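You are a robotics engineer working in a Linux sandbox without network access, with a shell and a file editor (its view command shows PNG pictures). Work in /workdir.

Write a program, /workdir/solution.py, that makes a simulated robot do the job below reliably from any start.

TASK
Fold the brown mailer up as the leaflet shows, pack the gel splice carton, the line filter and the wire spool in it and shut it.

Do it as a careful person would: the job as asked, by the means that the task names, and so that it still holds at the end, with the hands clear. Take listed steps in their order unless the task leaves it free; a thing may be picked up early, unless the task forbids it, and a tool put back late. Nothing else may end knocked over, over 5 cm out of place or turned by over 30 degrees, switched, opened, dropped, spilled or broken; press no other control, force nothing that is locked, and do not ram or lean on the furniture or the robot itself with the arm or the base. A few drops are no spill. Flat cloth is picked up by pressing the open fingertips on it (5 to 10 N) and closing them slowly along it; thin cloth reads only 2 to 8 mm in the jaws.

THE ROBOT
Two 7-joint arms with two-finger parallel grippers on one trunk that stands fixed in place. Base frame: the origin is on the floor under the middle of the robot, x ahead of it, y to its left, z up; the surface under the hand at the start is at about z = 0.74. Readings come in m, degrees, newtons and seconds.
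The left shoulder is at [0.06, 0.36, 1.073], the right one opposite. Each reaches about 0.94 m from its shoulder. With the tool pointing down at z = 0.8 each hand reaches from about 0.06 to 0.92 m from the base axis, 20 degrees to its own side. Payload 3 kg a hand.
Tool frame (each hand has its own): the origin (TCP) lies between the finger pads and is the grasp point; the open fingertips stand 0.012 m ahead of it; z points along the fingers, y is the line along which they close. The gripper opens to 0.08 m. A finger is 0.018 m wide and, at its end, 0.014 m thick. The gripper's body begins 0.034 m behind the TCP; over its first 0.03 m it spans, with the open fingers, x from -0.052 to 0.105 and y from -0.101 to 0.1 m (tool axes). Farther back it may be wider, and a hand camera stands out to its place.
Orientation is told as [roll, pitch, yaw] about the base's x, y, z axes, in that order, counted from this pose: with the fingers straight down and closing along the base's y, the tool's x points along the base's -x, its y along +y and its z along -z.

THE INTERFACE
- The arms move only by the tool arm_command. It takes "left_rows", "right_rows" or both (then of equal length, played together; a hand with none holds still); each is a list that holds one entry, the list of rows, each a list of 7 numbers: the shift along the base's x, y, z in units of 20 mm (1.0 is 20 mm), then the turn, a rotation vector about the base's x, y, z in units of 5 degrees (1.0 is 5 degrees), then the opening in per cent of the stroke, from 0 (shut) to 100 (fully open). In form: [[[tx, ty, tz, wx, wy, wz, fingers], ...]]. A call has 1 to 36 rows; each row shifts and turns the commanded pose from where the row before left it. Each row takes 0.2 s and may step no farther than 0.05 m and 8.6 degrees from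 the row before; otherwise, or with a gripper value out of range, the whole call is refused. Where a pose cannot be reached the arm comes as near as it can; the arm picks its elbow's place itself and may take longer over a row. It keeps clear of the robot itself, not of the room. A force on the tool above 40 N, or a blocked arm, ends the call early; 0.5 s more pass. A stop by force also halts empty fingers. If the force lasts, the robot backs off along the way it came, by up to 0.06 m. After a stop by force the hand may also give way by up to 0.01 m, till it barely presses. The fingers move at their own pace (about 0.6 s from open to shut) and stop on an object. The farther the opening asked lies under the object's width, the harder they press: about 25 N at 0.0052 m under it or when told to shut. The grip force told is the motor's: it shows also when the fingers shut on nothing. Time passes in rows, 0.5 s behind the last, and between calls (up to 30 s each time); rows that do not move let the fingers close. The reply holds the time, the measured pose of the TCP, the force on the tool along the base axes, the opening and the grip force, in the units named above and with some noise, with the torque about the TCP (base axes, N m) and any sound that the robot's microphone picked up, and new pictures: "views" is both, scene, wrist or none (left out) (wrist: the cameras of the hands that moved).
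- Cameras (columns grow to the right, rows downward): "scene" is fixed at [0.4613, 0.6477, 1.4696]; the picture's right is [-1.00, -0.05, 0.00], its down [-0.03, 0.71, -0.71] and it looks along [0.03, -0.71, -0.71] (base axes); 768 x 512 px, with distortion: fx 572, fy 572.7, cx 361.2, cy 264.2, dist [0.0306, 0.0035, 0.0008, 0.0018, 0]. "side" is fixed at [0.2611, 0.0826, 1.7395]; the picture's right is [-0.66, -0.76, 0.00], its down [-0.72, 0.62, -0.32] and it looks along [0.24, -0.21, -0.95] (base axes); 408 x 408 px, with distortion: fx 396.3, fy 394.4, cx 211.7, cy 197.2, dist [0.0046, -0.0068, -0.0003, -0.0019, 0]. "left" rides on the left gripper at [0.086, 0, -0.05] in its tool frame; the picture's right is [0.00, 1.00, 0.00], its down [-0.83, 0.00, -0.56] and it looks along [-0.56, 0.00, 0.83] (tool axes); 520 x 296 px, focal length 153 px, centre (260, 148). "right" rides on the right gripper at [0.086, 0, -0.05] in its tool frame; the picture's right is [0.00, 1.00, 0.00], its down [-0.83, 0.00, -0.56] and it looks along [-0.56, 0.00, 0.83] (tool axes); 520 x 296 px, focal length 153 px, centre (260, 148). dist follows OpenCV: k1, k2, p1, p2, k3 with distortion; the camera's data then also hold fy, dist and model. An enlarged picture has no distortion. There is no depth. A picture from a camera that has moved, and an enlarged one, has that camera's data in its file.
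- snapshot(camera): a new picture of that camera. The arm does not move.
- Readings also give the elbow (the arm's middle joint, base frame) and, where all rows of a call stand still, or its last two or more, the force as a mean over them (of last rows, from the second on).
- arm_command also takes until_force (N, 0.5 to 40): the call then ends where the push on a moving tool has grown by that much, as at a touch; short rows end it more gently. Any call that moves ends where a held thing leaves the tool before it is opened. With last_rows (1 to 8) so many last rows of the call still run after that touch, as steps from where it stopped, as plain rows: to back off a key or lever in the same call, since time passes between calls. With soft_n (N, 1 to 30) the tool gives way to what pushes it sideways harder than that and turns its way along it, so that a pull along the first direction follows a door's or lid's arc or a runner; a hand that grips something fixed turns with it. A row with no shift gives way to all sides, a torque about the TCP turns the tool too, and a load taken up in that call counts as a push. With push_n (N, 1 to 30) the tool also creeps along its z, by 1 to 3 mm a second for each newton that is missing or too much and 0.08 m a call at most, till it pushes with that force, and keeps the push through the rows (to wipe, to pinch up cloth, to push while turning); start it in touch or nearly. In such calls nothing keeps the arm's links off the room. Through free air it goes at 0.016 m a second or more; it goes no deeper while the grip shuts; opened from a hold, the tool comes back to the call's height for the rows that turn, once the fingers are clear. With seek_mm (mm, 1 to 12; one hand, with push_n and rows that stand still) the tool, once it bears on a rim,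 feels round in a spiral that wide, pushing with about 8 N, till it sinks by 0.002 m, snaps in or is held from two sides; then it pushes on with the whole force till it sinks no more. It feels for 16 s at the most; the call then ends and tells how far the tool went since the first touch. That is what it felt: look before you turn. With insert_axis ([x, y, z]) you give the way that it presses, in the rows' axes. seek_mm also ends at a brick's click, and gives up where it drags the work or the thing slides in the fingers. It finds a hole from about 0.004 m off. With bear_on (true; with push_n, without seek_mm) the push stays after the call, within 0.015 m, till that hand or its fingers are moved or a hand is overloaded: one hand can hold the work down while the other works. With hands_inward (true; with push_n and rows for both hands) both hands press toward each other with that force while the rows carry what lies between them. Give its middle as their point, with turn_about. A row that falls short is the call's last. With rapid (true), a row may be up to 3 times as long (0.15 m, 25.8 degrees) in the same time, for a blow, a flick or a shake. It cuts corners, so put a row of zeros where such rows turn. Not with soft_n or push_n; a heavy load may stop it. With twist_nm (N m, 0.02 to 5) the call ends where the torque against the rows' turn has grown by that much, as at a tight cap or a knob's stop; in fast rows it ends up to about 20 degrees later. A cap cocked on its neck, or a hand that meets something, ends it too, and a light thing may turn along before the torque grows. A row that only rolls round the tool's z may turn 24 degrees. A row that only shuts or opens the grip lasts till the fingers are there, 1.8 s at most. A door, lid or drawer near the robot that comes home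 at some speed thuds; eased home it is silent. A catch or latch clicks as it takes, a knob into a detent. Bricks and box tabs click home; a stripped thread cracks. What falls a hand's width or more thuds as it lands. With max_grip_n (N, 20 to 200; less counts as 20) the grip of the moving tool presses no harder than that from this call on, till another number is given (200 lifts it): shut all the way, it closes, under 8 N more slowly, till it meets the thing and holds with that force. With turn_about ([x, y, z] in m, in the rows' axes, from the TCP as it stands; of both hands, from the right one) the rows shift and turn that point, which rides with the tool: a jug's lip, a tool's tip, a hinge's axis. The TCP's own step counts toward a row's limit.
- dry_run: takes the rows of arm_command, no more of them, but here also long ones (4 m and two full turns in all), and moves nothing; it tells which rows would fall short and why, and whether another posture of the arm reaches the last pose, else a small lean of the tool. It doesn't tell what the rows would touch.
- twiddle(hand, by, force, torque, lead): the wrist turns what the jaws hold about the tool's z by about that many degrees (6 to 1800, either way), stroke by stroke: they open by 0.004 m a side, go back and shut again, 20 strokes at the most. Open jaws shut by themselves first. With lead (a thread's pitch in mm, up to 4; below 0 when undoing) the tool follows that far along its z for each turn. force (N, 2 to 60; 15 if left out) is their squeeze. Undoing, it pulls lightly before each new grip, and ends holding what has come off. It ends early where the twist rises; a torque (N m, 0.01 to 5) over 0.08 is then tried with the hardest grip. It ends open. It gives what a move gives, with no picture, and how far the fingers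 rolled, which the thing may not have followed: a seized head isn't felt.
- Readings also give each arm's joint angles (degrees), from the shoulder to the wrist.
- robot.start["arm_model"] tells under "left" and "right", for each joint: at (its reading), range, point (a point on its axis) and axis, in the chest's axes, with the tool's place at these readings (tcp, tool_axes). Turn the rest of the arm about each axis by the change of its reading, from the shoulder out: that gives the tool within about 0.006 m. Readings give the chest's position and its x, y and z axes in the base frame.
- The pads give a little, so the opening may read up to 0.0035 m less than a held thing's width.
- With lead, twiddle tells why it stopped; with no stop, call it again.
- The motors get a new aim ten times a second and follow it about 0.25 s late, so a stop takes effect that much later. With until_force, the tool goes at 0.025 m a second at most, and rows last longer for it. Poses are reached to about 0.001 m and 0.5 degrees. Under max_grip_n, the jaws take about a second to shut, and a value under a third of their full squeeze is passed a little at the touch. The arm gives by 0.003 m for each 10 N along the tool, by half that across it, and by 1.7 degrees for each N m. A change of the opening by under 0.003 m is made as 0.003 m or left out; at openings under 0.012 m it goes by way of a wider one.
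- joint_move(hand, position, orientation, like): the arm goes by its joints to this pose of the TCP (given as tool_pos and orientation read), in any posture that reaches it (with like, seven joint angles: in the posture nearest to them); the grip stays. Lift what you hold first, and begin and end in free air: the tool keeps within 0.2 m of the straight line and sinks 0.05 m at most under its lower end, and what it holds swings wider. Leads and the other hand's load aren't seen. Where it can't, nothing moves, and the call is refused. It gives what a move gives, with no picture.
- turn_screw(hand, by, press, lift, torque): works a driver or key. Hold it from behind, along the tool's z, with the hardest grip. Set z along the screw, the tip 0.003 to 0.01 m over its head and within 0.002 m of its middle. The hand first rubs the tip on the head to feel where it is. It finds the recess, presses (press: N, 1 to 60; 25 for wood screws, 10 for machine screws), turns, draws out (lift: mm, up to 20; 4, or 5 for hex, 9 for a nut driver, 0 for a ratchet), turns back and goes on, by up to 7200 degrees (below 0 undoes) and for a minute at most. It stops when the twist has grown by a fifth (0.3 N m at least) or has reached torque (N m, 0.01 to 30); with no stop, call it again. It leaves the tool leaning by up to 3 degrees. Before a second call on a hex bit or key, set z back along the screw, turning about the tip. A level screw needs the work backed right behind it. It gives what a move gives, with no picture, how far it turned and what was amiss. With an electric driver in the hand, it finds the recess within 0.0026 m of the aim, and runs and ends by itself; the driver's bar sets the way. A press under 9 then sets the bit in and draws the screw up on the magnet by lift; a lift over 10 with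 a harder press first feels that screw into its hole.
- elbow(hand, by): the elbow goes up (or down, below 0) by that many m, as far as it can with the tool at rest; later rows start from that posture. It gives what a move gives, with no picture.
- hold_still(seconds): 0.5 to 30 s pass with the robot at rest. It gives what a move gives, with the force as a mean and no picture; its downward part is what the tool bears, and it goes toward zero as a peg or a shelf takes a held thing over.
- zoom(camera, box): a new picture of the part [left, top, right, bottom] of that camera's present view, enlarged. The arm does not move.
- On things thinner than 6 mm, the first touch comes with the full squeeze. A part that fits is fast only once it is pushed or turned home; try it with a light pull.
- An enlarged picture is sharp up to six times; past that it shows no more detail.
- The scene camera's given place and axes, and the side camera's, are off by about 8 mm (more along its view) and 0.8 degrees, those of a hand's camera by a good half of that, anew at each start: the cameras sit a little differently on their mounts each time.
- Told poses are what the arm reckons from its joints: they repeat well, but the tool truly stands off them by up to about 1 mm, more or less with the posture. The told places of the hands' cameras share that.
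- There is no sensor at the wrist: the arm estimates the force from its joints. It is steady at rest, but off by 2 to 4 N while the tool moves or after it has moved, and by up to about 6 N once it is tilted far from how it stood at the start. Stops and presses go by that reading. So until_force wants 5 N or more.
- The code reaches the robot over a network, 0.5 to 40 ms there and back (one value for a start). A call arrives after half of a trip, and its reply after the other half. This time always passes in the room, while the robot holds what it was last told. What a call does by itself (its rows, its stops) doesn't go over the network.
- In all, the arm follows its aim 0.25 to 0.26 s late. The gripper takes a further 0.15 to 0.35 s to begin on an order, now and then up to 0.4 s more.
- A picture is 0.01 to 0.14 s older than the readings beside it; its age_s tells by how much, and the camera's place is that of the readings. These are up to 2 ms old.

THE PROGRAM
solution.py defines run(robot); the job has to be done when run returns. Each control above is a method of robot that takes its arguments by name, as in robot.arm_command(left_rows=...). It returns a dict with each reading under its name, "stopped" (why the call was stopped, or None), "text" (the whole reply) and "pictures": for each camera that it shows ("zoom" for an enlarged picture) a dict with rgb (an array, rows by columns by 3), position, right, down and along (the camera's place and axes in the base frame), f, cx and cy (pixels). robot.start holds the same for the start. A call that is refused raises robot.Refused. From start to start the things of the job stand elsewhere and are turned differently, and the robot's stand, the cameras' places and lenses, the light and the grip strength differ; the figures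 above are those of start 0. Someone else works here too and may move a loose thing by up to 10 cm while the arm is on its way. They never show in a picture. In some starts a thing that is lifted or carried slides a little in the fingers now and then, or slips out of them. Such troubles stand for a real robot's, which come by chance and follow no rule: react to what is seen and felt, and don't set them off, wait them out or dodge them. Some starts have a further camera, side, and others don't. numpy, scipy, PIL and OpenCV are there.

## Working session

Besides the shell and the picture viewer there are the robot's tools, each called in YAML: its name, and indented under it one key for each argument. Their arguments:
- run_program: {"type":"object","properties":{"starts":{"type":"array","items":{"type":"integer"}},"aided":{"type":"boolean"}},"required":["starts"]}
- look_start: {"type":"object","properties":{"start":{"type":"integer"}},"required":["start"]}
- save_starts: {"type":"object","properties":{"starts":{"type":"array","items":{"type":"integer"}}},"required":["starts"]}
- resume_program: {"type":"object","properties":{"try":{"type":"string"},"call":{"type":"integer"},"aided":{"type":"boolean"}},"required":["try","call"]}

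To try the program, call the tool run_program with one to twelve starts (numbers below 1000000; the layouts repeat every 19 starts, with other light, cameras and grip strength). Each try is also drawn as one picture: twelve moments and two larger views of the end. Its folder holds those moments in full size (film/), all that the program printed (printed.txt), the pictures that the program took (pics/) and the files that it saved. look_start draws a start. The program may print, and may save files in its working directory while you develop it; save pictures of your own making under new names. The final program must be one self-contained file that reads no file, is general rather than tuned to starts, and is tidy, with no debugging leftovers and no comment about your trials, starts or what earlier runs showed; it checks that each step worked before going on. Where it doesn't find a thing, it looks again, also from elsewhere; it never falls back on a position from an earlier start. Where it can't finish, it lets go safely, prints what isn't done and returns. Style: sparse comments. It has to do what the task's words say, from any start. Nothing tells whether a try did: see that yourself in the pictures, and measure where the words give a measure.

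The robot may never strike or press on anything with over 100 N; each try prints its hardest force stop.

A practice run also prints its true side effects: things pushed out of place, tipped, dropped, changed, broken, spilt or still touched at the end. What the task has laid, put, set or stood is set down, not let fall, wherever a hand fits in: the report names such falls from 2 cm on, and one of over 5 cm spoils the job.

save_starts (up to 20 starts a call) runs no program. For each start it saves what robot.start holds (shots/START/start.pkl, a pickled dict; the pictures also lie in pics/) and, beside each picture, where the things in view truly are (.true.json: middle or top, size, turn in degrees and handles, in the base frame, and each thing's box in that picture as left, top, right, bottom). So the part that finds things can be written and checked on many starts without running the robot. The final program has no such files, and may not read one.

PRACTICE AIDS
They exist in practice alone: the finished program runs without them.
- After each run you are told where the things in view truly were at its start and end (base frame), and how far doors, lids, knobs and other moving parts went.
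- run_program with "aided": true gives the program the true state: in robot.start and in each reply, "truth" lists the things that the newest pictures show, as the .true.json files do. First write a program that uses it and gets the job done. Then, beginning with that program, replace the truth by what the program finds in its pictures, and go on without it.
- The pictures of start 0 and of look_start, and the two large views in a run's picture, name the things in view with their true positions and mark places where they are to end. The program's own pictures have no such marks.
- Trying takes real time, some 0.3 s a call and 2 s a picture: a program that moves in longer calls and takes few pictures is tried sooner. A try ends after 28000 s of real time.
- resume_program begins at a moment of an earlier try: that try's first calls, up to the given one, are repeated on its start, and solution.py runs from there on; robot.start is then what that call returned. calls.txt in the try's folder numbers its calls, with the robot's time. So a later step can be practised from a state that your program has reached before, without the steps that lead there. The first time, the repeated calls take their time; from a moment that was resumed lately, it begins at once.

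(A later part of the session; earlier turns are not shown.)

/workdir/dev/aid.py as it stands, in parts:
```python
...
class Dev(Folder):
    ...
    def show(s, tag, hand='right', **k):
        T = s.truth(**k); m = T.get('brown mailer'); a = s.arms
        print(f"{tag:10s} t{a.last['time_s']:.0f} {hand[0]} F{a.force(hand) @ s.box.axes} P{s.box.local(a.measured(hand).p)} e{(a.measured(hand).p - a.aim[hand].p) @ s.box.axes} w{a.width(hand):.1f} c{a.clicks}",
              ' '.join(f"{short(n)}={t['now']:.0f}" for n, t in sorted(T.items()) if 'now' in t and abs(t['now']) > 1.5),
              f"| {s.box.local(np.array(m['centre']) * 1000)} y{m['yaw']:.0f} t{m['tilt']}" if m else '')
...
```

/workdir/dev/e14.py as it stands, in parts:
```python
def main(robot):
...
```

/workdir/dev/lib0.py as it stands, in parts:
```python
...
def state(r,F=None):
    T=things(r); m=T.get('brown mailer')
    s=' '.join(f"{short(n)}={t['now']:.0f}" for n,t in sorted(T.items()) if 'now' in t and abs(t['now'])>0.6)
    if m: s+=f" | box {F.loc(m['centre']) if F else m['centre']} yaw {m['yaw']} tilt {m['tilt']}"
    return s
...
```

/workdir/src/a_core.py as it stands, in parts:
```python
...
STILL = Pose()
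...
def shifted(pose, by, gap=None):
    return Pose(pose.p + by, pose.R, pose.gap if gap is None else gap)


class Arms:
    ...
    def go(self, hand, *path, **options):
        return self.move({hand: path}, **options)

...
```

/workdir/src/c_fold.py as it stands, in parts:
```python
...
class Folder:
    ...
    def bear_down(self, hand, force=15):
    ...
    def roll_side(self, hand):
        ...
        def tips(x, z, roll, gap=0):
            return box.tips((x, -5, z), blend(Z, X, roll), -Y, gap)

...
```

```bash
cd /workdir; cat src/c_fold.py; cat dev/aid.py; cat dev/main.py; dev/marks 35
```

```text
def front_wall(angle):
    """Directions up along the front wall and toward its inner face."""
    return blend(-Y, Z, angle), blend(Z, Y, angle)


def back_wall(angle):
    return blend(Y, Z, angle), blend(Z, -Y, angle)


FRONT_HINGE = np.array([0, -51.5, 1.5])
BACK_HINGE = np.array([0, 51.5, 1.5])
SIDE_HINGE = np.array([88.3, 0, 1.5])


class Folder:
    def rest(self, hand, gap=None):
        x, y = self.box.origin[:2]
        return Frame.on_table(x, y, -90).side(hand).pose((300, -20, 230), Z, unit(X - Y), gap)

    def withdraw(self, hand, by=60):
        """Draws the hand back along its fingers and takes it to its own side."""
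        out = backed(self.arms.aim[hand], by)
        self.arms.go(hand, out, step=25)
        rest = self.rest(hand)
        self.arms.travel({hand: [Pose((out.p + rest.p) / 2 * [1, 1, 0] + rest.p * Z, out.R), rest]})

    def raise_front_wall(self):
        arms, box = self.arms, self.box
        hold = box.tips((-45, 22, 11), blend(Z, Y, 26), Y, 24)

        def finger(y, z, lean):
            up, camera = blend(Z, -Y, lean), blend(-Y, -Z, lean)
            return box.tips(np.array([55, y, z]) + 9 * camera, up, camera, 0)

        def behind(angle, r=57, lean=30):
            along, inward = front_wall(angle)
            return finger(*(FRONT_HINGE + r * along - 1.5 * inward)[1:], lean)

        arms.travel({'left': [shifted(hold, [0, 120, 150]), shifted(hold, 60 * Z)], 'right': [finger(-140, 100, 15)]})
        arms.move({'left': [hold], 'right': [finger(-132, 20, 15)]}, step=15)
        arms.press('left', 26)
        arms.go('right', finger(-130, -14, 15), finger(-118, -14, 15), step=8)
        arms.go('right', finger(-114.5, -7, 15), finger(-113, 0, 16), behind(10, 61, 20), behind(20, 59, 25), step=4)
        self.show('scooped', 'right')
        arms.go('right', *[behind(a) for a in steps(20, 130, 8)], *[behind(a) for a in steps(130, 148, 2)])
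        arms.wait(10)
        self.show('over', 'right')
        arms.go('right', *[behind(a) for a in steps(148, 70, 8)])
        self.show('released', 'right')
        arms.go('left', backed(arms.aim['left'], 40), step=15)
        self.withdraw('right', 40)

    def on_front_wall(self, box, hand, angle, x=50, lean=30, gap=None):
        along, _ = front_wall(angle)
        return box.side(hand).pose(FRONT_HINGE + x * X + 58 * along, blend(along, X, lean), X, gap)

    def take_front_wall(self, hand, **where):
        grasp = self.on_front_wall(self.box, hand, 82, gap=36, **where)
        self.arms.travel({hand: [shifted(backed(grasp, 50), 70 * Z), backed(grasp, 50)]})
        self.arms.go(hand, grasp, step=15)
        self.arms.grip(hand, 0)
        self.show('front held', hand)

    def tilted(self, hand, angle, pivot=88.3):
        """The mailer's frame with that hand's side lifted."""
        s = SIDE[hand]
        return self.box.turned(np.array([-s * pivot, 0, 0]), -s * angle * Y)

    def fold_back_ear(self, hand, pivot):
        arms, holder = self.arms, OTHER[hand]

        def hold(tilt):
            return self.on_front_wall(self.tilted(hand, tilt, pivot), holder, 88)

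        def finger(x, z, lean, tilt=0):
            up, camera = blend(Z, X, lean), blend(X, -Z, lean)
            edge = self.box.side(hand).local(self.tilted(hand, tilt, pivot).side(hand).point((x, 86, z)))
            return self.box.side(hand).tips(edge + 9 * camera, up, camera, 0)

        def behind(angle, reach, lean, tilt=0):
            return finger(85 + reach * cos(angle) + 1.5 * sin(angle), 1.5 + reach * sin(angle) - 1.5 * cos(angle), lean, tilt)

        arms.travel({hand: [finger(150, 130, 20)]})
        arms.go(holder, hold(0), *[hold(t) for t in steps(0, 11, 3)], step=6, swing=3)
        self.show('tilted', holder)
        arms.go(hand, finger(146, 20, 20, 11), finger(146, -16, 20, 11), finger(133, -16, 20, 11), step=12)
        arms.move({hand: [finger(128, -8, 20, 9), finger(125, 0, 20, 7), behind(12, 39, 20, 5), behind(24, 37, 20, 2), behind(36, 36, 20)],
                   holder: [hold(t) for t in (9, 7, 5, 2, 0)]}, step=5)
        self.show('ear lifted', hand)
        arms.go(hand, *[behind(a, 36, max(0, 20 - (a - 36) / 4)) for a in steps(36, 154, 8)])
        arms.wait(5)
        self.show('ear over', hand)
        arms.go(hand, *[behind(a, 36, 0) for a in steps(154, 70, 12)])
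        arms.go(hand, backed(arms.aim[hand], 60))
        self.show('ear free', hand)

    def fold_front_ear(self, hand):
        arms, wall = self.arms, 83
        along, inward = front_wall(wall)

        def behind(angle, r=42):
            ear, face = blend(X, inward, angle), blend(-inward, X, angle)
            clear = 1.5 + 9 * abs(face @ X) + 14 * abs(face @ inward)
            return self.box.side(hand).tips(FRONT_HINGE + 85 * X + r * along + 32 * ear + clear * face, along, X, 0)

        arms.go(OTHER[hand], self.on_front_wall(self.box, OTHER[hand], wall), step=4)
        arms.travel({hand: [behind(-20, 110)]})
        arms.go(hand, behind(-20), step=20)
        arms.go(hand, *[behind(a) for a in steps(-20, 162, 10)])
        arms.wait(5)
        self.show('ear over', hand)
        arms.go(hand, *[behind(a) for a in steps(162, 70, 14)], behind(70, 110))
        self.show('ear free', hand)

    def let_go(self, hand, gap=36):
        self.arms.grip(hand, gap)
        self.withdraw(hand, 50)

    def on_lid_corner(self, box, hand, wall, lid=0, gap=None):
        along = back_wall(wall + lid)[0]
        corner = BACK_HINGE + 66.9 * back_wall(wall)[0] + 89 * along + 72 * X
        return box.side(hand).pose(corner, blend(along, X, 55), X, gap)

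    def raise_back_wall(self):
        arms = self.arms

        def front(tilt):
            return self.on_front_wall(self.tilted('left', tilt), 'right', 86, lean=0)

        def lid(tilt, wall, gap=None):
            return self.on_lid_corner(self.tilted('left', tilt), 'left', wall, -4 * wall / 89, gap)

        grasp = lid(35, 0, 80)
        arms.travel({'left': [shifted(backed(grasp, 50), 60 * Z)]})
        arms.go('right', *[front(t) for t in steps(0, 35, 4)], step=8, swing=4)
        arms.go('left', backed(grasp, 50), step=25)
        self.show('tilted', 'left')
        arms.go('left', grasp, step=15)
        arms.grip('left', 0)
        self.show('lid held', 'left')
        way = [(35 * (1 - t), 46 * t) for t in steps(0, 1, 0.1)] + [(0, w) for w in steps(46, 89, 4)]
        arms.move({'right': [front(t) for t, w in way[:10]], 'left': [lid(t, w) for t, w in way[:10]]}, step=12, swing=5)
        self.show('half', 'left')
        arms.move({'right': [front(t) for t, w in way[10:]], 'left': [lid(t, w) for t, w in way[10:]]}, step=12, swing=5)
        self.show('up', 'left')
        self.bear_down('left')
        self.let_go('right')
        arms.go('left', shifted(arms.aim['left'], -11 * self.box.axes[:, 1]), step=2)
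        self.show('upright', 'left')
        self.bear_down('left')

    def bear_down(self, hand, force=15):
        arms = self.arms
        for _ in range(8):
            missing = force - arms.force(hand)[2]
            if missing < 2:
                break
            arms.go(hand, shifted(arms.aim[hand], -min(2, 0.2 * missing) * Z), STILL, STILL)
        self.show('pressed', hand)

    def take_lid_corner(self, hand, wall):
        grasp = self.on_lid_corner(self.box, hand, wall, -2, 50)
        self.arms.travel({hand: [shifted(backed(grasp, 50), 40 * Z), backed(grasp, 50)]})
        self.arms.go(hand, grasp, step=15)
        self.arms.grip(hand, 0)
        self.show('lid held', hand)

    def roll_side(self, hand):
        arms, box, holder = self.arms, self.box.side(hand), OTHER[hand]
        held = arms.aim[holder]

        def hold(tilt):
            lifted = self.tilted(hand, tilt)
            return Pose(lifted.point(self.box.local(held.p)), lifted.axes @ self.box.axes.T @ held.R)

        def tips(x, z, roll, gap=0):
            return box.tips((x, -5, z), blend(Z, X, roll), -Y, gap)

        def astride(outer, inner, roll, reach, gap):
            """One finger bears on the inner wall, reach from its hinge; the angles are from the table."""
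            hinge = SIDE_HINGE + 66.9 * blend(X, Z, outer) + 6.9 * blend(X, Z, (outer + inner) / 2)
            across, face = blend(X, -Z, roll), blend(X, Z, inner - 90)
            pad = hinge + reach * blend(X, Z, inner) + 1.5 * face + 14 * across * (across @ face > 0)
            if gap is None:
                outside = blend(X, Z, outer - 90)
                gap = (outside @ (SIDE_HINGE - pad) + 1.5) / (outside @ across)
            return tips(*(pad + gap / 2 * across)[::2], roll, gap)

        arms.travel({hand: [tips(262, 110, 20)]})
        arms.go(holder, hold(3), hold(6), step=5, swing=2)
        arms.go(hand, tips(258, 14, 20), step=20)
        self.show('down', hand)
        arms.go(hand, tips(238, 14, 20), step=8)
        arms.move({hand: [tips(232, 26, 22), tips(226, 38, 24)], holder: [hold(3), hold(0)]}, step=5)
        self.show('under', hand)
        arms.go(hand, tips(210, 60, 26), astride(25, 75, 30, 54, 0), step=12)
        for state in ((45, 100, 40, 54, 40), (53, 120, 45, 54, 70), (60, 140, 52, 54, None), (70, 160, 50, 52, None),
                      (80, 178, 44, 50, None), (86, 195, 35, 48, None), (88, 212, 26, 45, None), (90, 230, 18, 42, None),
                      (90, 250, 10, 40, None), (90, 262, 4, 38, None)):
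            arms.go(hand, astride(*state), STILL, STILL, step=10, swing=4)
            if state[1] in (100, 160, 195, 230, 262):
                self.show(str(state[:2]), hand)
        while not arms.go(hand, tips(84.5, 28, 0, 9.5), *[STILL] * 5, step=10):
            pass
        self.show('squeezed', hand)
        arms.go(hand, *[STILL] * 8, push_n=28)
        self.show('pushed', hand)
        arms.grip(hand, 32)
        arms.go(hand, tips(84.5, 100, 0, 32), step=20)
        self.show('free', hand)


np.set_printoptions(precision=1, suppress=True, linewidth=170)
def things(r): return {t['name'].replace('brown mailer ', ''): t for t in r.get('truth') or []}
def short(n): return ''.join(w[0] for w in n.split()).upper() if ' ' in n else n
class Dev(Folder):
    def __init__(s, robot):
        s.robot = robot; s.arms = Arms(robot); s.T = {}
        for h in HANDS:
            if s.arms.width(h) < 12: s.arms.aim[h] = s.arms.aim[h]._replace(gap=0)
        s.cams = robot.start.get('pictures') or {}
    def truth(s, at=(0, 40, 60), size=480):
        if 'scene' not in s.cams: s.cams = s.robot.snapshot(camera='scene')['pictures']
        c = s.cams['scene']; d = (s.box.point(at) if hasattr(s, 'box') else np.array([450, 0, 780])) / 1000 - c['position']; z = d @ c['along']
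        a = min(384, c['f'] * size / 1000 / z / 2); b = a * 2 / 3
        u = np.clip(c['cx'] + c['f'] * (d @ c['right']) / z, a, 768 - a); v = np.clip(c['cy'] + c['f'] * (d @ c['down']) / z, b, 512 - b)
        s.T = things(s.robot.zoom(camera='scene', box=[int(u - a), int(v - b), int(u + a), int(v + b)])); return s.T
    def locate(s):
        m = s.truth()['brown mailer']; s.box = Frame.on_table(m['centre'][0] * 1000, m['centre'][1] * 1000, m['yaw'])
    def show(s, tag, hand='right', **k):
        T = s.truth(**k); m = T.get('brown mailer'); a = s.arms
        print(f"{tag:10s} t{a.last['time_s']:.0f} {hand[0]} F{a.force(hand) @ s.box.axes} P{s.box.local(a.measured(hand).p)} e{(a.measured(hand).p - a.aim[hand].p) @ s.box.axes} w{a.width(hand):.1f} c{a.clicks}",
              ' '.join(f"{short(n)}={t['now']:.0f}" for n, t in sorted(T.items()) if 'now' in t and abs(t['now']) > 1.5),
              f"| {s.box.local(np.array(m['centre']) * 1000)} y{m['yaw']:.0f} t{m['tilt']}" if m else '')
    def mark(s, name): s.arms.wait(0.5); print('##', name, 't', s.arms.last['time_s'], s.arms.last['left_joint angles'], s.arms.last['right_joint angles'])
def run(robot):
    import traceback
    try: stages(Dev(robot))
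    except Trouble as e: print('TROUBLE', e, [f'{f.name}:{f.lineno}' for f in traceback.extract_tb(e.__traceback__)][1:-1])
def stages(j):
    on = False; j.locate()
    for f in STAGES:
        on |= f.__name__ == FIRST
        if on: f(j, j.arms); j.mark(f.__name__); j.locate()
        if f.__name__ == LAST: break
def place(j,a):
    b=j.box; hold=b.tips((0,20,11),Z,-Y,80)
    a.travel({'left':[shifted(hold,100*Z)],'right':[j.rest('right')]}); a.go('left',hold,step=15); a.press('left',10)
    a.go('left',shifted(a.aim['left'],-24*b.axes[:,1]),step=4,push_n=12); a.go('left',backed(a.aim['left'],100))
def front(j,a): j.raise_front_wall()
def ears_r(j,a):
    j.take_front_wall('left'); j.locate()
    j.fold_back_ear('right',127); j.fold_front_ear('right'); j.withdraw('right',20); j.let_go('left')
def ears_l(j,a):
    j.take_front_wall('right'); j.locate()
    j.fold_back_ear('left',88); j.fold_front_ear('left'); j.withdraw('left',20)
def back(j,a):
    a.grip('right',30); a.go('right',j.on_front_wall(j.box,'right',83,lean=0),step=10); a.grip('right',0); j.locate()
    j.raise_back_wall()
def roll_r(j,a):
    j.roll_side('right')
    if not a.clicks: raise Trouble('no click')
    j.withdraw('right',20); j.let_go('left',50)
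def roll_l(j,a): j.take_lid_corner('right',87); j.locate(); j.bear_down('right',12); j.roll_side('left'); j.withdraw('left',20); j.let_go('right',50)
STAGES=[place,front,ears_r,ears_l,back,roll_r,roll_l]
035_start4 [('front', ['28']), ('ears_r', ['61']), ('ears_l', ['90']), ('back', ['116'])]
```

```bash
cd /workdir; tail -25 runs/035_start4/printed.txt | cut -c1-260; echo; tail -25 runs/034_start4/printed.txt | cut -c1-260; cat dev/sheet.py; ls runs/035_start4 runs/035_start4/pics | tail -30
```

```text
ear over   t78 r F[2.1 0.1 1.2] P[63.2 85.5 31.2] e[ 0.9 -0.5  0.6] w0.0 c0 FW=88 LFE=-8 RBE=153 RFE=-8 | [0. 1. 2.] y-88 t0
ear free   t81 r F[ 2.  -1.1  0.2] P[108.5  85.2 107.4] e[ 0.8 -0.8  0.6] w0.0 c0 FW=88 LFE=-8 RBE=90 RFE=-8 | [1. 1. 2.] y-88 t0
ear over   t95 r F[0.8 0.4 0.1] P[ 61.1 -32.2  58.5] e[ 1.1 -0.5  0.2] w0.0 c0 FW=83 LFE=-8 RBE=89 RFE=162 | [ 1. -0.  2.] y-88 t0
ear free   t97 r F[ 0.2 -1.4 -1.3] P[110.9 -41.8 124.7] e[ 1.1 -0.3 -0.9] w0.0 c0 FW=83 LFE=-8 RBE=89 RFE=95 | [ 1. -0.  2.] y-88 t0
## ears_r t 106.6 [-48.3, -38.1, 58.5, 155.1, 40.5, 54.8, -67.5] [19.4, -21.2, -9.6, 157.2, -4.7, 43.6, -31.3]
front held t112 r F[ 1.8 -1.4  0.2] P[ 50.2 -59.3  58.5] e[ 0.2  0.3 -0.4] w2.9 c0 FW=82 LFE=-8 RBE=89 RFE=95 | [0. 0. 2.] y-88 t0
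tilted     t116 r F[ 0.4 -1.9 -0.7] P[ 62.9 -53.5  65.8] e[ 0.8 -0.   0.2] w2.9 c0 FW=89 RBE=89 RFE=94 ROW=10 | [ 3.  -1.1 19. ] y-88 t11
ear lifted t120 l F[-2.3  0.8  0.7] P[-127.9   86.4   29.7] e[-0.3  0.4  0.1] w0.0 c0 FW=88 LBE=42 LFE=-8 RFE=94 | [ 1. -1.  2.] y-88 t0
ear over   t129 l F[ 0.3 -0.1  2.2] P[-61.3  86.   31.4] e[ 1.  -0.   0.8] w0.0 c0 FW=87 LBE=153 RBE=89 RFE=94 | [ 1. -0.  2.] y-88 t0
ear free   t132 l F[ 0.7 -0.2  1.2] P[-107.2   85.2  106.7] e[ 0.5 -0.8 -0.1] w0.0 c0 FW=87 LBE=89 LFE=-8 RBE=89 RFE=94 | [ 1. -0.  2.] y-88 t0
ear over   t147 l F[1.1 0.8 1.2] P[-59.5 -30.9  58. ] e[ 0.5  0.7 -0.3] w0.0 c0 FW=83 LBE=89 LFE=157 RBE=89 RFE=94 | [-0. -1.  2.] y-88 t0
ear free   t150 l F[ 1.  -0.9 -0.1] P[-109.9  -41.3  125.4] e[-0.1  0.2 -0.2] w0.0 c0 FW=83 LBE=89 LFE=92 RBE=89 RFE=94 | [-0. -1.  2.] y-88 t0
## ears_l t 153.7 [-10.4, -22.5, 19.4, 157.4, 10.8, 44.7, -45.4] [73.7, 21.1, -27.6, 142.4, 110.4, 26.0, -150.1]
tilted     t164 l F[ 1.2 -0.3 -0.4] P[-75.9 236.  116.8] e[-0.2 -0.1  0.1] w79.9 c0 FW=92 LFE=92 RBE=89 RFE=94 ROW=34 | [20.  -0.7 58. ] y-88 t35
lid held   t167 l F[2.6 1.6 0.7] P[-42.7 207.5  93.4] e[-0.5  0.1  0.2] w2.6 c0 FW=87 LBE=89 LFE=92 RFE=94 ROW=34 | [17.  -0.6 52. ] y-88 t34
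half       t172 l F[-0.7  6.2  1. ] P[-73.3 164.3 112.7] e[-1.3  2.2  1.3] w2.6 c0 BW=30 FW=92 LBE=89 LFE=92 lid=9 RBE=89 RFE=94 ROW=15 | [-0.2 -5.   6. ] y-87 t5
up         t175 l F[0.2 3.4 3.7] P[-72.5  61.9 158.1] e[-0.5  1.4  1. ] w2.6 c0 BW=83 FW=87 LBE=89 lid=3 RBE=89 RFE=94 RLW=10 ROW=15 | [-0.1 -3.   2. ] y-87 t0
pressed    t177 l F[ 0.9  3.7 13.2] P[-72.6  62.  158. ] e[-0.6  1.5  3.9] w2.6 c0 BW=82 FW=87 LBE=89 lid=4 RBE=89 RFE=94 RLW=10 ROW=15 | [-0.1 -3.   2. ] y-87 t0
upright    t184 l F[ 0.7  2.9 14.3] P[-72.   51.4 158.6] e[-0.   2.   4.5] w2.6 c0 BW=90 FW=86 LBE=89 LFE=92 lid=-4 RBE=89 RLW=10 | [-0.2 -5.   1. ] y-88 t0
pressed    t184 l F[ 0.7  2.9 14.3] P[-72.   51.4 158.6] e[-0.   2.   4.5] w2.6 c0 BW=90 FW=86 LBE=89 LFE=92 lid=-4 RBE=89 RLW=10 | [-0.2 -5.   1. ] y-88 t0
## back t 185.2 [-38.8, 24.9, 61.7, 138.1, 71.9, 32.4, -132.6] [64.2, -35.7, -56.5, 155.3, -37.6, 52.8, -6.8]
down       t190 r F[ 1.1 -1.4 -0.3] P[264.1  -5.1  25.1] e[ 2.  -0.1 -0.2] w0.0 c0 BW=91 LBE=89 LFE=92 LOW=6 lid=-5 RLW=10 ROW=15 | [-1.  0. 11.] y-88 t6
under      t193 r F[ 3.2 -1.6  0.3] P[232.6  -5.9  49.4] e[ 1.8 -0.9  0.4] w0.0 c0 BW=90 LBE=89 LFE=92 lid=-5 RBE=89 RFE=94 RIW=2 ROW=20 RWT=2 | [-0. -1.  2.] y-88 t0
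(45, 100)  t196 r F[12.2 -4.1 -0.7] P[167.4  -5.4  96.6] e[ 3.9 -0.4  0.4] w38.9 c0 BW=90 LBE=89 lid=-4 RBE=89 RFE=94 RIW=7 RLW=10 ROW=59 RWT=12 | [-0. -1.  2.] y-88 t1
TROUBLE a hand ran into something: stopped in row 3 (right hand): the force on the tool passed its limit at 40 N (t ['stages:454', 'roll_r:471', 'roll_side:410', 'go:169']

ear over   t125 l F[1.2 0.  0.5] P[-63.3  86.4  30.8] e[-1.   0.4  0.2] w0.0 c0 FW=87 LBE=153 RBE=89 RFE=94 | [0. 0. 2.] y-87 t1
ear free   t128 l F[ 1.6 -0.7 -0.7] P[-109.    86.1  105.9] e[-1.3  0.1 -0.9] w0.0 c0 FW=88 LBE=89 RBE=89 RFE=94 | [0. 0. 2.] y-87 t0
ear over   t142 l F[-0.6 -0.3  1.4] P[-60.8 -31.2  57.3] e[-0.8  0.5 -1. ] w0.0 c0 FW=83 LBE=89 LFE=158 RBE=89 RFE=94 | [0. 0. 2.] y-87 t0
ear free   t144 l F[ 1.1 -1.2  0.5] P[-110.8  -41.   125.1] e[-1.   0.6 -0.5] w0.0 c0 FW=83 LBE=89 LFE=92 RBE=89 RFE=94 | [0. 0. 2.] y-87 t0
## ears_l t 148.1 [-9.0, -22.4, 17.2, 157.7, 9.4, 43.9, -45.0] [74.1, 21.5, -27.9, 141.8, 108.4, 26.4, -148.9]
tilted     t159 l F[ 1.7  0.1 -0.5] P[-76.6 237.2 116.4] e[-0.9  1.2 -0.3] w79.9 c0 FW=92 LFE=92 RBE=88 RFE=93 ROW=35 | [20. -0. 57.] y-86 t35
lid held   t162 l F[0.9 2.3 0.9] P[-42.9 208.3  92.8] e[-0.7  0.9 -0.4] w2.6 c0 FW=86 LBE=89 LFE=92 RFE=93 ROW=34 | [18.  -0.9 52. ] y-86 t34
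half       t166 l F[0.8 6.3 1.5] P[-74.2 165.2 112.6] e[-2.2  3.1  1.2] w2.6 c0 BW=30 FW=92 LBE=89 LFE=92 lid=10 RBE=88 RFE=93 ROW=16 | [-0.2 -4.   6. ] y-86 t5
up         t169 l F[0.7 3.6 5.9] P[-73.2  62.6 158.8] e[-1.2  2.2  1.7] w2.6 c0 BW=82 FW=87 LBE=89 LFE=92 lid=4 RBE=88 RFE=93 ROW=16 | [-0.2 -3.   2. ] y-86 t0
pressed    t172 l F[ 1.   3.7 15.8] P[-73.2  62.9 158.7] e[-1.2  2.5  4.5] w2.6 c0 BW=81 FW=87 LBE=89 LFE=92 lid=5 RBE=88 RFE=93 ROW=16 | [-0.2 -3.   2. ] y-86 t0
## back t 178.7 [-31.2, 21.4, 52.7, 136.5, 75.3, 36.6, -133.7] [133.7, 37.2, -120.5, 154.2, 39.6, 54.4, -63.9]
down       t183 r F[ 1.8 -1.1  0.6] P[262.5  -4.3  25.6] e[0.4 0.7 0.3] w0.0 c0 BW=81 LBE=89 LFE=92 LOW=6 lid=5 RLW=10 ROW=16 | [-1.   0.1 10. ] y-87 t6
under      t186 r F[ 4.4 -1.6 -0.4] P[231.8  -4.7  49.5] e[0.9 0.3 0.5] w0.0 c0 BW=81 LBE=89 LFE=92 lid=5 RBE=88 RFE=93 RIW=2 ROW=20 RWT=2 | [0. 0. 2.] y-87 t0
(45, 100)  t189 r F[ 2.7 -1.7 -1.3] P[163.9  -4.6  95.9] e[ 0.3  0.4 -0.3] w39.8 c0 BW=80 LBE=89 lid=6 RBE=88 RFE=93 RIW=6 RLW=10 ROW=62 RWT=11 | [-1.1 -0.9  2. ] y-87 t0
(70, 160)  t194 r F[ 3.1 -1.3  1.2] P[91.5 -4.3 72.2] e[0.7 0.7 0.5] w67.8 c0 BW=80 FW=82 lid=6 RBE=99 RFE=102 RIW=13 RLW=10 ROW=92 RWT=39 | [-1.1 -1.9  1. ] y-87 t0
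(86, 195)  t197 r F[ 1.6 -0.7  0.9] P[73.2 -4.6 54.4] e[0.1 0.4 0.6] w62.0 c0 BW=80 FW=82 lid=6 RBE=99 RFE=94 RIW=22 RLW=10 ROW=91 RWT=80 | [-1.1 -1.9  1. ] y-87 t0
(90, 230)  t200 r F[-0.1 -1.7  1.9] P[75.5 -4.  45.4] e[0.1 1.  0.3] w38.3 c0 BW=80 FW=82 lid=6 RBE=90 RFE=90 RIW=60 RLW=10 ROW=89 RWT=80 | [-1.1 -1.9  1. ] y-87 t0
(90, 262)  t203 r F[-3.8 -1.6  0.1] P[82.  -4.2 43. ] e[-1.1  0.8  0.1] w15.8 c0 BW=80 FW=82 lid=5 RBE=89 RFE=89 RIW=94 RLW=10 ROW=89 RWT=77 | [-1.1 -1.9  2. ] y-87 t0
squeezed   t207 r F[ 2.  -0.5  8.1] P[84.5 -4.  42.7] e[0.  1.  2.7] w9.0 c0 BW=80 FW=82 lid=5 RBE=90 RFE=90 RIW=110 RLW=10 ROW=90 RWT=70 | [-0.1 -2.   1. ] y-87 t0
pushed     t209 r F[ 3.8 -5.5 27.9] P[84.4 -4.  42.6] e[ 0.6 -0.8  8.4] w9.0 c0 BW=80 FW=82 lid=5 RBE=90 RFE=90 RIW=110 RLW=10 ROW=90 RWT=70 | [-1.1 -1.9  2. ] y-87 t0
free       t213 r F[ 0.1 -1.  -0.6] P[ 85.4  -6.4 110.2] e[ 0.9 -1.4 -1.8] w32.1 c0 FW=82 LBE=89 lid=7 RBE=87 RFE=89 RIW=64 RLW=10 ROW=51 RWT=45 | [ 0.8 -4.   2. ] y-87 t0
## roll_r t 223.8 [-52.0, -43.7, 61.2, 155.3, 45.3, 58.2, -72.1] [141.8, 32.6, -128.0, 155.9, 33.5, 50.8, -58.7]
lid held   t230 r F[ 2.2 -1.5  0.1] P[ 70.8  63.3 156.4] e[-1.2  0.5 -0.6] w0.0 c0 BW=41 FW=82 LBE=89 RBE=87 RFE=89 RIW=64 RLW=10 ROW=50 RWT=45 | [0. 0. 2.] y-68 t0
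pressed    t239 r F[ 1.1 -2.5 -0.3] P[ 70.9  63.1 140.8] e[-1.1  0.4 -0.2] w0.0 c0 BW=41 FW=82 LBE=89 RBE=87 RFE=89 RIW=64 RLW=10 ROW=50 RWT=45 | [0. 0. 2.] y-68 t0
TROUBLE a pose is out of reach: left hand out of reach, approached as far as the arm can: row 6 (row 6: joint 4 at its end (1 is at the shoulder); short by 0.011 m and 3.0 degrees) ['stages:450', 'roll_l:467', 'roll_side:395', 'travel:208']
import sys,glob,cv2,numpy as np,os
# sheet.py run-number [pattern] [cols] [width] [first] [last]
a=sys.argv[1:]+[None]*6
d=sorted(glob.glob('/workdir/runs/*'))[-1] if a[0] in(None,'-') else glob.glob(f'/workdir/runs/{int(a[0]):03d}_*')[0]
pat=a[1] or 'zoom'; cols=int(a[2] or 3); W=int(a[3] or 480)
f=sorted(glob.glob(f'{d}/pics/*{pat}*.png')) if pat!='film' else sorted(glob.glob(f'{d}/film/*.png'))
f=f[int(a[4] or 0):int(a[5]) if a[5] else None]
I=[]
for x in f:
    im=cv2.imread(x); H=W*2//3; s=min(W/im.shape[1],H/im.shape[0]); im=cv2.resize(im,None,fx=s,fy=s,interpolation=cv2.INTER_AREA)
    c=np.zeros((H,W,3),'u1'); c[:im.shape[0],:im.shape[1]]=im[:H,:W]
    cv2.putText(c,os.path.basename(x)[:-4],(3,14),0,0.5,(0,255,255),1); I.append(c)
while len(I)%cols: I.append(I[0]*0)
cv2.imwrite('/workdir/out/s.png',np.vstack([np.hstack(I[i:i+cols]) for i in range(0,len(I),cols)])); print(d,len(f))
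107_zoom.json
107_zoom.png
109_zoom.json
109_zoom.png
113_zoom.json
113_zoom.png
118_zoom.json
118_zoom.png
123_zoom.json
123_zoom.png
126_zoom.json
126_zoom.png
128_zoom.json
128_zoom.png
131_zoom.json
131_zoom.png
134_zoom.json
134_zoom.png
140_zoom.json
140_zoom.png
141_zoom.json
141_zoom.png
143_zoom.json
143_zoom.png
147_zoom.json
147_zoom.png
150_zoom.json
150_zoom.png
154_zoom.json
154_zoom.png
```

View /workdir/start0/pics/000_scene.png

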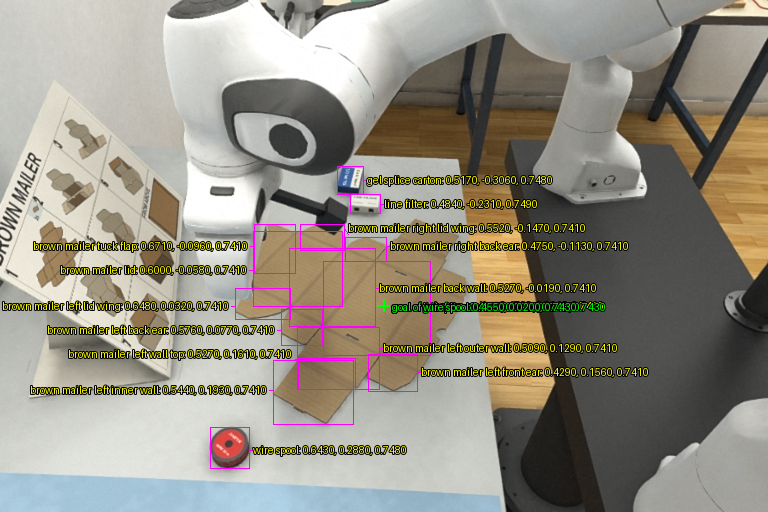

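View /workdir/out/a.png

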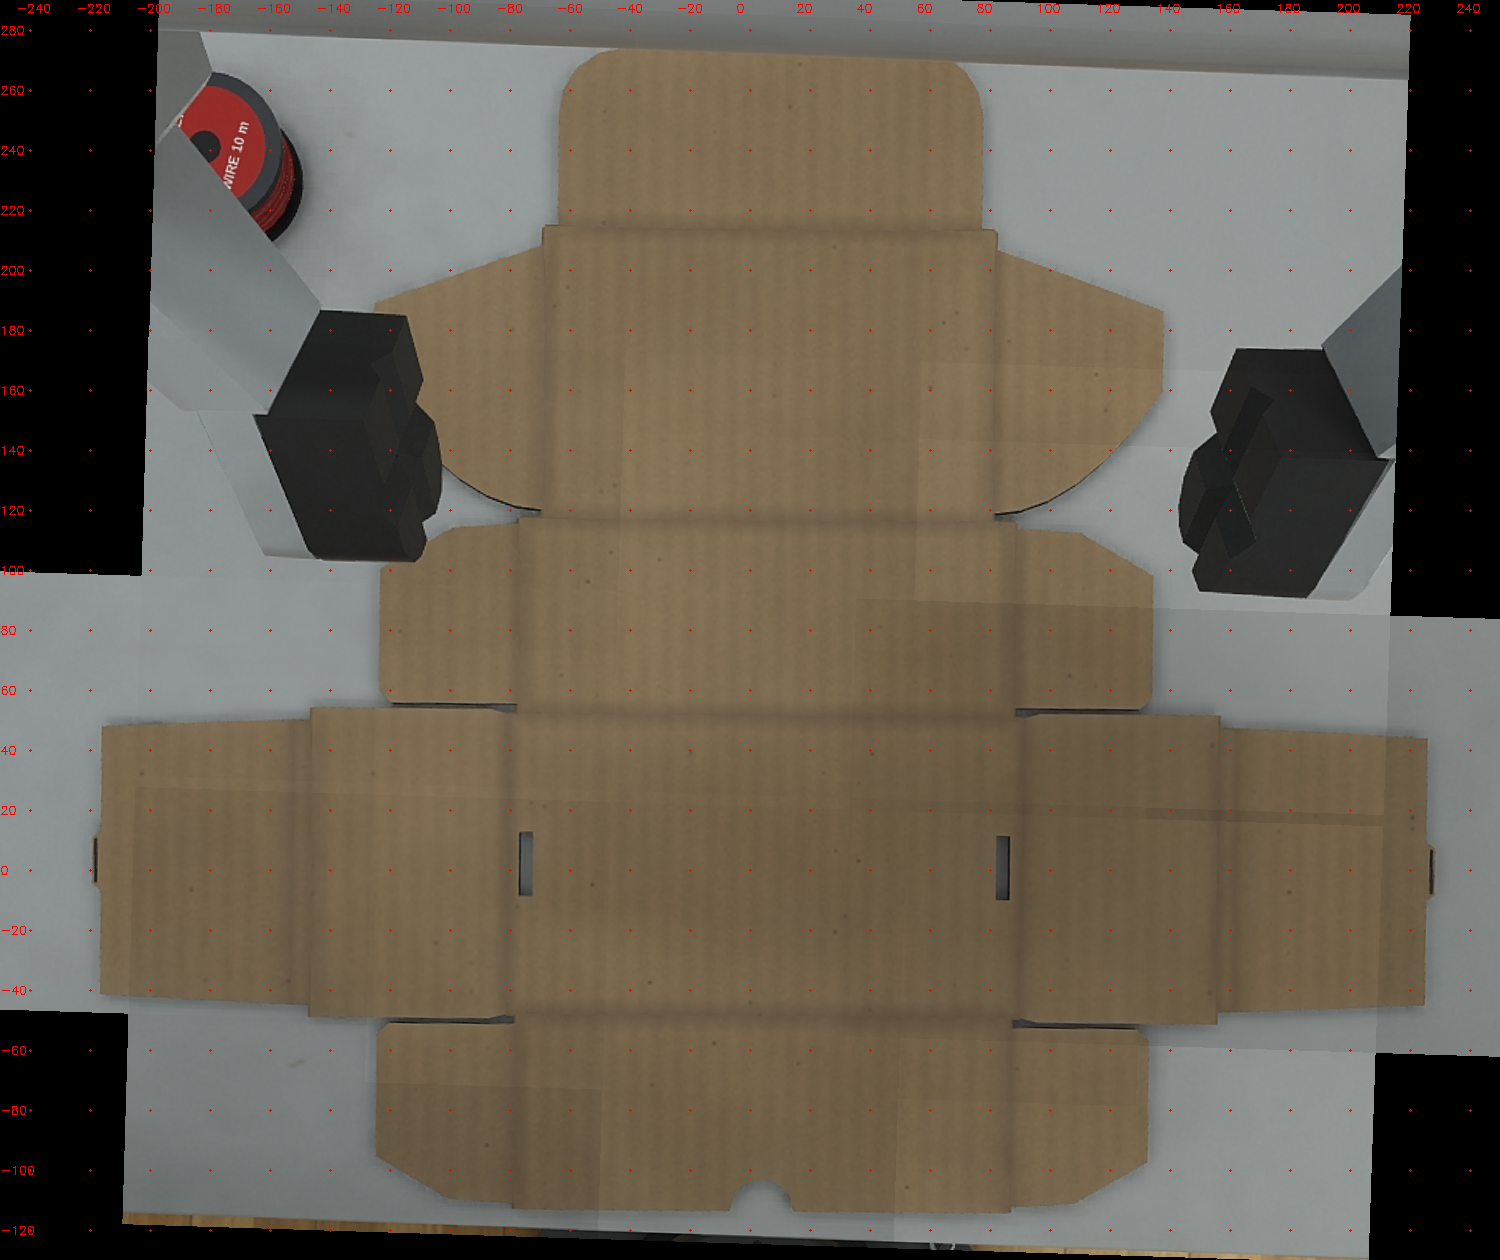

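```bash
cd /workdir; python3 dev/sheet.py 35 zoom 3 520 -3; ls runs/035_start4/film | tail -4; tail -8 runs/035_start4/calls.txt | cut -c1-250; ls runs/035_start4
```

```text
/workdir/runs/035_start4 3
08_129s.png
09_155s.png
10_175s.png
11_199s.png
122 191.0 s arm_command
123 192.8 s arm_command
124 192.8 s zoom
125 194.6 s arm_command
126 196.1 s arm_command
127 196.1 s zoom
128 197.6 s arm_command
129 198.6 s arm_command
calls.txt
film
film.png
pics
printed.txt
solution.py
```

View /workdir/out/s.png

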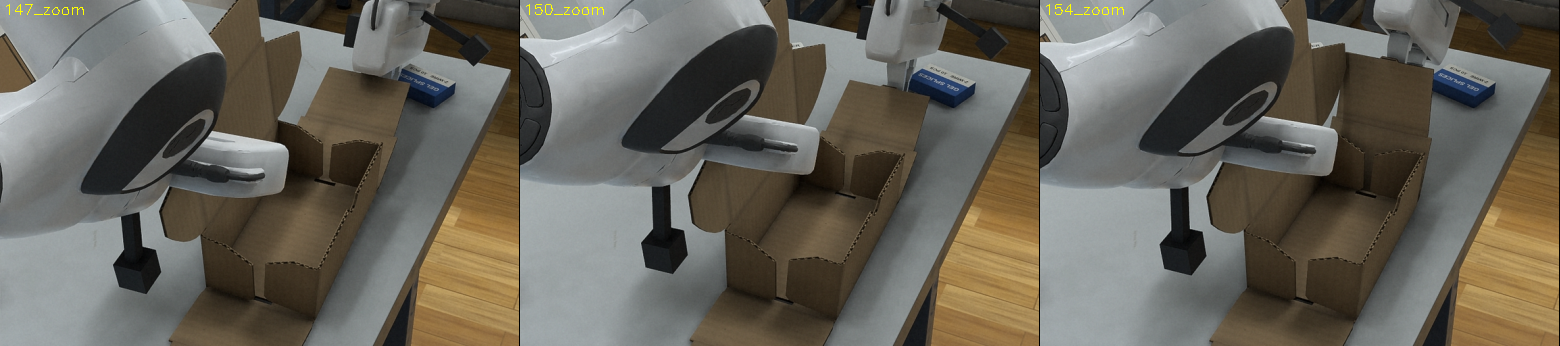

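```bash
cd /workdir; python3 - <<'E'
import re
p='src/c_fold.py'; s=open(p).read()
s=s.replace("""        arms.go('left', shifted(arms.aim['left'], -11 * self.box.axes[:, 1]), step=2)
        self.show('upright', 'left')
        self.bear_down('left')
""","")
s=s.replace("def roll_side(self, hand):","def roll_side(self, hand, lean):")
s=s.replace("""            if state[1] in (100, 160, 195, 230, 262):""","""            if state[1] == 212 and lean:
                arms.go(holder, shifted(arms.aim[holder], -lean * self.box.axes[:, 1]), step=2)
                self.show('upright', holder)
            if state[1] in (100, 160, 195, 230, 262):""")
open(p,'w').write(s)
p='dev/main.py'; s=open(p).read()
s=s.replace("j.roll_side('right')","j.roll_side('right',11)").replace("j.roll_side('left')","j.roll_side('left',0)")
open(p,'w').write(s)
E
dev/mk back roll_l
```

```text
(no output)
```

resume_program:
  try: "035_start4"
  call: 90
  aided: true

```text
start 4: the program ran to its end; ended at 216 s after 56 calls; force stops 0; side effects: mailer lid is still touched; mailer flap is still touched; mailer left dust is still touched; mailer right inner is still touched; picture: runs/036_start4/film.png
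truly, at the start (base frame, m): brown mailer middle [0.464, 0.012, 0.741], turned -88.0 degrees; gel splice carton middle [0.421, -0.313, 0.748], turned -17.0 degrees; brown mailer inside top [0.468, 0.012, 0.743], turned -88.0 degrees; line filter middle [0.62, -0.296, 0.749], turned -141.0 degrees; wire spool middle [0.692, 0.205, 0.748], turned -13.0 degrees; brown mailer left lid wing middle [0.629, 0.118, 0.741], turned to 0.0 degrees (shut 90.0, open 0.0); brown mailer left back ear middle [0.544, 0.122, 0.741], turned to 0.0 degrees (shut 90.0, open 0.0); brown mailer right inner wall middle [0.469, -0.183, 0.741], turned to -0.0 degrees (shut 90.0, open 0.0); brown mailer left inner wall middle [0.458, 0.207, 0.741], turned to -0.0 degrees (shut 90.0, open 0.0); brown mailer left wall top middle [0.459, 0.171, 0.741], turned to -0.0 degrees (shut 90.0, open 0.0); brown mailer lid middle [0.632, 0.017, 0.741], turned to -0.0 degrees (shut 90.0, open 0.0); leaflet middle [0.918, 0.078, 0.873], turned -87.0 degrees; brown mailer left outer wall middle [0.46, 0.134, 0.741], turned to -0.0 degrees (shut 90.0, open 0.0); brown mailer tuck flap middle [0.712, 0.019, 0.741], turned to -0.0 degrees (shut 90.0, open 0.0); brown mailer right wall top middle [0.468, -0.147, 0.741], turned to -0.0 degrees (shut 90.0, open 0.0); splice tray middle [0.685, 0.475, 0.745], turned -1.0 degrees
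truly, at the end (base frame, m): brown mailer middle [0.432, 0.005, 0.743], turned -88.0 degrees; gel splice carton middle [0.421, -0.313, 0.748], turned -17.0 degrees; brown mailer inside top [0.436, 0.005, 0.745], turned -88.0 degrees; line filter middle [0.62, -0.296, 0.749], turned -141.0 degrees; wire spool middle [0.692, 0.205, 0.748], turned -13.0 degrees; brown mailer right inner wall middle [0.436, -0.094, 0.819], turned to 44.8 degrees (shut 90.0, open 0.0); brown mailer left lid wing middle [0.495, 0.111, 0.857], turned to -0.5 degrees (shut 90.0, open 0.0); brown mailer right lid wing middle [0.501, -0.092, 0.86], turned to 6.5 degrees (shut 90.0, open 0.0); brown mailer right wall top middle [0.437, -0.124, 0.8], turned to 54.6 degrees (shut 90.0, open 0.0); brown mailer right back ear middle [0.471, -0.079, 0.78], turned to 87.2 degrees (shut 90.0, open 0.0); brown mailer tuck flap middle [0.506, 0.011, 0.939], turned to -0.0 degrees (shut 90.0, open 0.0); brown mailer right front ear middle [0.404, -0.081, 0.778], turned to 89.3 degrees (shut 90.0, open 0.0); brown mailer lid middle [0.5, 0.01, 0.859], turned to 5.5 degrees (shut 90.0, open 0.0); brown mailer right outer wall middle [0.437, -0.104, 0.77], turned to 50.7 degrees (shut 90.0, open 0.0); brown mailer back wall middle [0.49, 0.008, 0.777], turned to 79.2 degrees (shut 90.0, open 0.0); brown mailer left back ear middle [0.463, 0.092, 0.778], turned to 88.7 degrees (shut 90.0, open 0.0)
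truly, parts that move: brown mailer left lid wing turns from 90 (shut) to 0 (open) degrees: 0 at the start, -0.7 to 1.3 on the way, -0.5 at the end; brown mailer left back ear turns from 90 (shut) to 0 (open) degrees: 0 at the start, 0 to 152.9 on the way, 88.7 at the end; brown mailer right inner wall turns from 90 (shut) to 0 (open) degrees: -0 at the start, -0 to 77.9 on the way, 44.8 at the end; brown mailer left inner wall turns from 90 (shut) to 0 (open) degrees: -0 at the start, -0 to 1.2 on the way, 1.2 at the end; brown mailer left wall top turns from 90 (shut) to 0 (open) degrees: -0 at the start, -0 to 2.6 on the way, 1.1 at the end; brown mailer lid turns from 90 (shut) to 0 (open) degrees: -0 at the start, -0.5 to 10.4 on the way, 5.5 at the end; brown mailer left outer wall turns from 90 (shut) to 0 (open) degrees: -0 at the start, -0 to 6 on the way, 6 at the end; brown mailer tuck flap turns from 90 (shut) to 0 (open) degrees: -0 at the start, -0 to -0 on the way, -0 at the end
4] w2.6 c0 FW=87 LBE=89 LFE=92 RFE=94 ROW=34 | [18.  -1.6 52. ] y-88 t35
half       t172 l F[1.  6.  1.2] P[-74.1 165.4 112.4] e[-2.1  3.3  1. ] w2.6 c0 BW=29 FW=93 LBE=89 LFE=92 lid=10 RBE=89 RFE=94 ROW=16 | [ 0.8 -5.   6. ] y-87 t5
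up         t175 l F[0.2 3.5 7.2] P[-72.8  62.3 159.4] e[-0.8  1.9  2.3] w2.6 c0 BW=82 FW=87 LBE=89 LFE=92 lid=4 RBE=89 RFE=94 ROW=16 | [ 0.9 -4.   2. ] y-87 t0
pressed    t176 l F[ 0.5  3.3 13.1] P[-72.7  62.6 159.3] e[-0.7  2.1  3.8] w2.6 c0 BW=82 FW=87 LBE=89 LFE=92 lid=4 RBE=89 RFE=94 ROW=16 | [ 0.9 -4.   2. ] y-87 t0
## back t 182.5 [-39.0, 27.1, 61.8, 136.6, 69.3, 31.1, -130.7] [63.1, -34.9, -55.4, 155.3, -36.4, 52.5, -7.8]
down       t187 r F[ 1.4 -2.3 -0.1] P[262.8  -5.   26.1] e[0.7 0.  0.8] w0.0 c0 BW=81 LBE=89 LFE=92 LOW=6 lid=5 RLW=10 ROW=16 | [-1.1 -0.9 10. ] y-88 t6
under      t190 r F[ 1.5 -1.7 -3.2] P[231.4  -4.9  50.1] e[0.5 0.1 1.1] w0.0 c0 BW=80 LBE=89 lid=5 RBE=89 RFE=94 RLW=10 ROW=21 RWT=2 | [-1.1 -0.9  1. ] y-88 t0
(45, 100)  t193 r F[ 3.4 -2.4 -0.3] P[163.9  -5.2  96.9] e[ 0.3 -0.2  0.7] w39.8 c0 BW=80 LBE=89 lid=5 RBE=89 RFE=94 RIW=6 RLW=10 ROW=63 RWT=9 | [-1.1 -1.9  1. ] y-88 t0
(70, 160)  t198 r F[ 5.3 -2.2  1.1] P[91.8 -4.8 72.6] e[1.  0.2 0.9] w67.8 c0 BW=80 FW=86 lid=6 RBE=94 RFE=101 RIW=13 RLW=10 ROW=91 RWT=40 | [-1.2 -2.9  2. ] y-88 t0
(86, 195)  t201 r F[ 1.8 -0.2  1. ] P[73.6 -4.8 54.4] e[0.5 0.2 0.6] w62.0 c0 BW=80 FW=85 lid=5 RBE=95 RFE=95 RIW=23 RLW=10 ROW=90 RWT=79 | [-1.2 -2.9  1. ] y-88 t0
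upright    t204 l F[ 1.3  4.7 12.8] P[-73.2  59.  159.6] e[-1.5  3.3  4.1] w2.6 c0 BW=86 FW=85 RBE=90 RFE=95 RIW=35 RLW=7 ROW=89 RWT=86 | [-1.2 -3.9  1. ] y-88 t0
(90, 230)  t205 r F[ 1.5 -2.2  0.2] P[75.4 -4.7 46.8] e[ 0.3 -0.3  0.1] w38.5 c0 BW=85 FW=86 RBE=89 RFE=90 RIW=42 RLW=6 ROW=90 RWT=96 | [-2.3 -5.9  2. ] y-87 t0
(90, 262)  t209 r F[-2.7 -0.4  2.8] P[81.9 -5.9 43.8] e[-1.2 -0.9  0.9] w20.2 c0 BW=85 FW=86 RBE=89 RFE=89 RIW=68 RLW=6 ROW=89 RWT=95 | [ 1.7 -6.1  2. ] y-87 t1
squeezed   t210 r F[-4.9  0.9 10.2] P[81.3 -5.4 43.4] e[-3.2 -0.4  3.4] w19.8 c0 BW=84 FW=86 RBE=89 RFE=89 RIW=71 RLW=6 ROW=89 RWT=93 | [ 0.7 -6.   2. ] y-87 t0
pushed     t213 r F[-1.4 -3.5 26.5] P[81.4 -5.1 42.7] e[-0.1 -0.5  7.9] w19.1 c0 BW=84 FW=86 lid=2 RBE=89 RFE=89 RIW=73 RLW=6 ROW=89 RWT=91 | [ 0.7 -6.   1. ] y-87 t0
free       t216 r F[ 0.5 -0.6 -1.8] P[ 87.8  -6.2 110.3] e[ 3.3 -1.2 -1.7] w31.9 c0 BW=79 LBE=89 lid=6 RBE=87 RFE=89 RIW=45 RLW=6 ROW=51 RWT=55 | [  0.3 -13.    3. ] y-88 t1
TROUBLE no click ['stages:454']
```

```bash
cd /workdir; python3 - <<'E'
p='src/c_fold.py'; s=open(p).read()
s=s.replace("""(88, 212, 26, 45, None), (90, 230, 18, 42, None),
                      (90, 250, 10, 40, None), (90, 262, 4, 38, None)):""","""(88, 212, 26, 46, None), (90, 230, 18, 44, None),
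                      (90, 242, 12, 42, None), (90, 252, 7, 38, None), (90, 262, 3, 33, None)):""")
s=s.replace("(100, 160, 195, 230, 262)","(195, 230, 252, 262)")
s=s.replace("tips(84.5, 28, 0, 9.5)","tips(84.5, 38, 0, 9.5)")
s=s.replace("arms.go(hand, *[STILL] * 8, push_n=28)","arms.go(hand, *[STILL] * 12, push_n=28)")
open(p,'w').write(s)
E
dev/marks 36; dev/mk roll_r roll_l
```

```text
036_start4 [('back', ['113'])]
```

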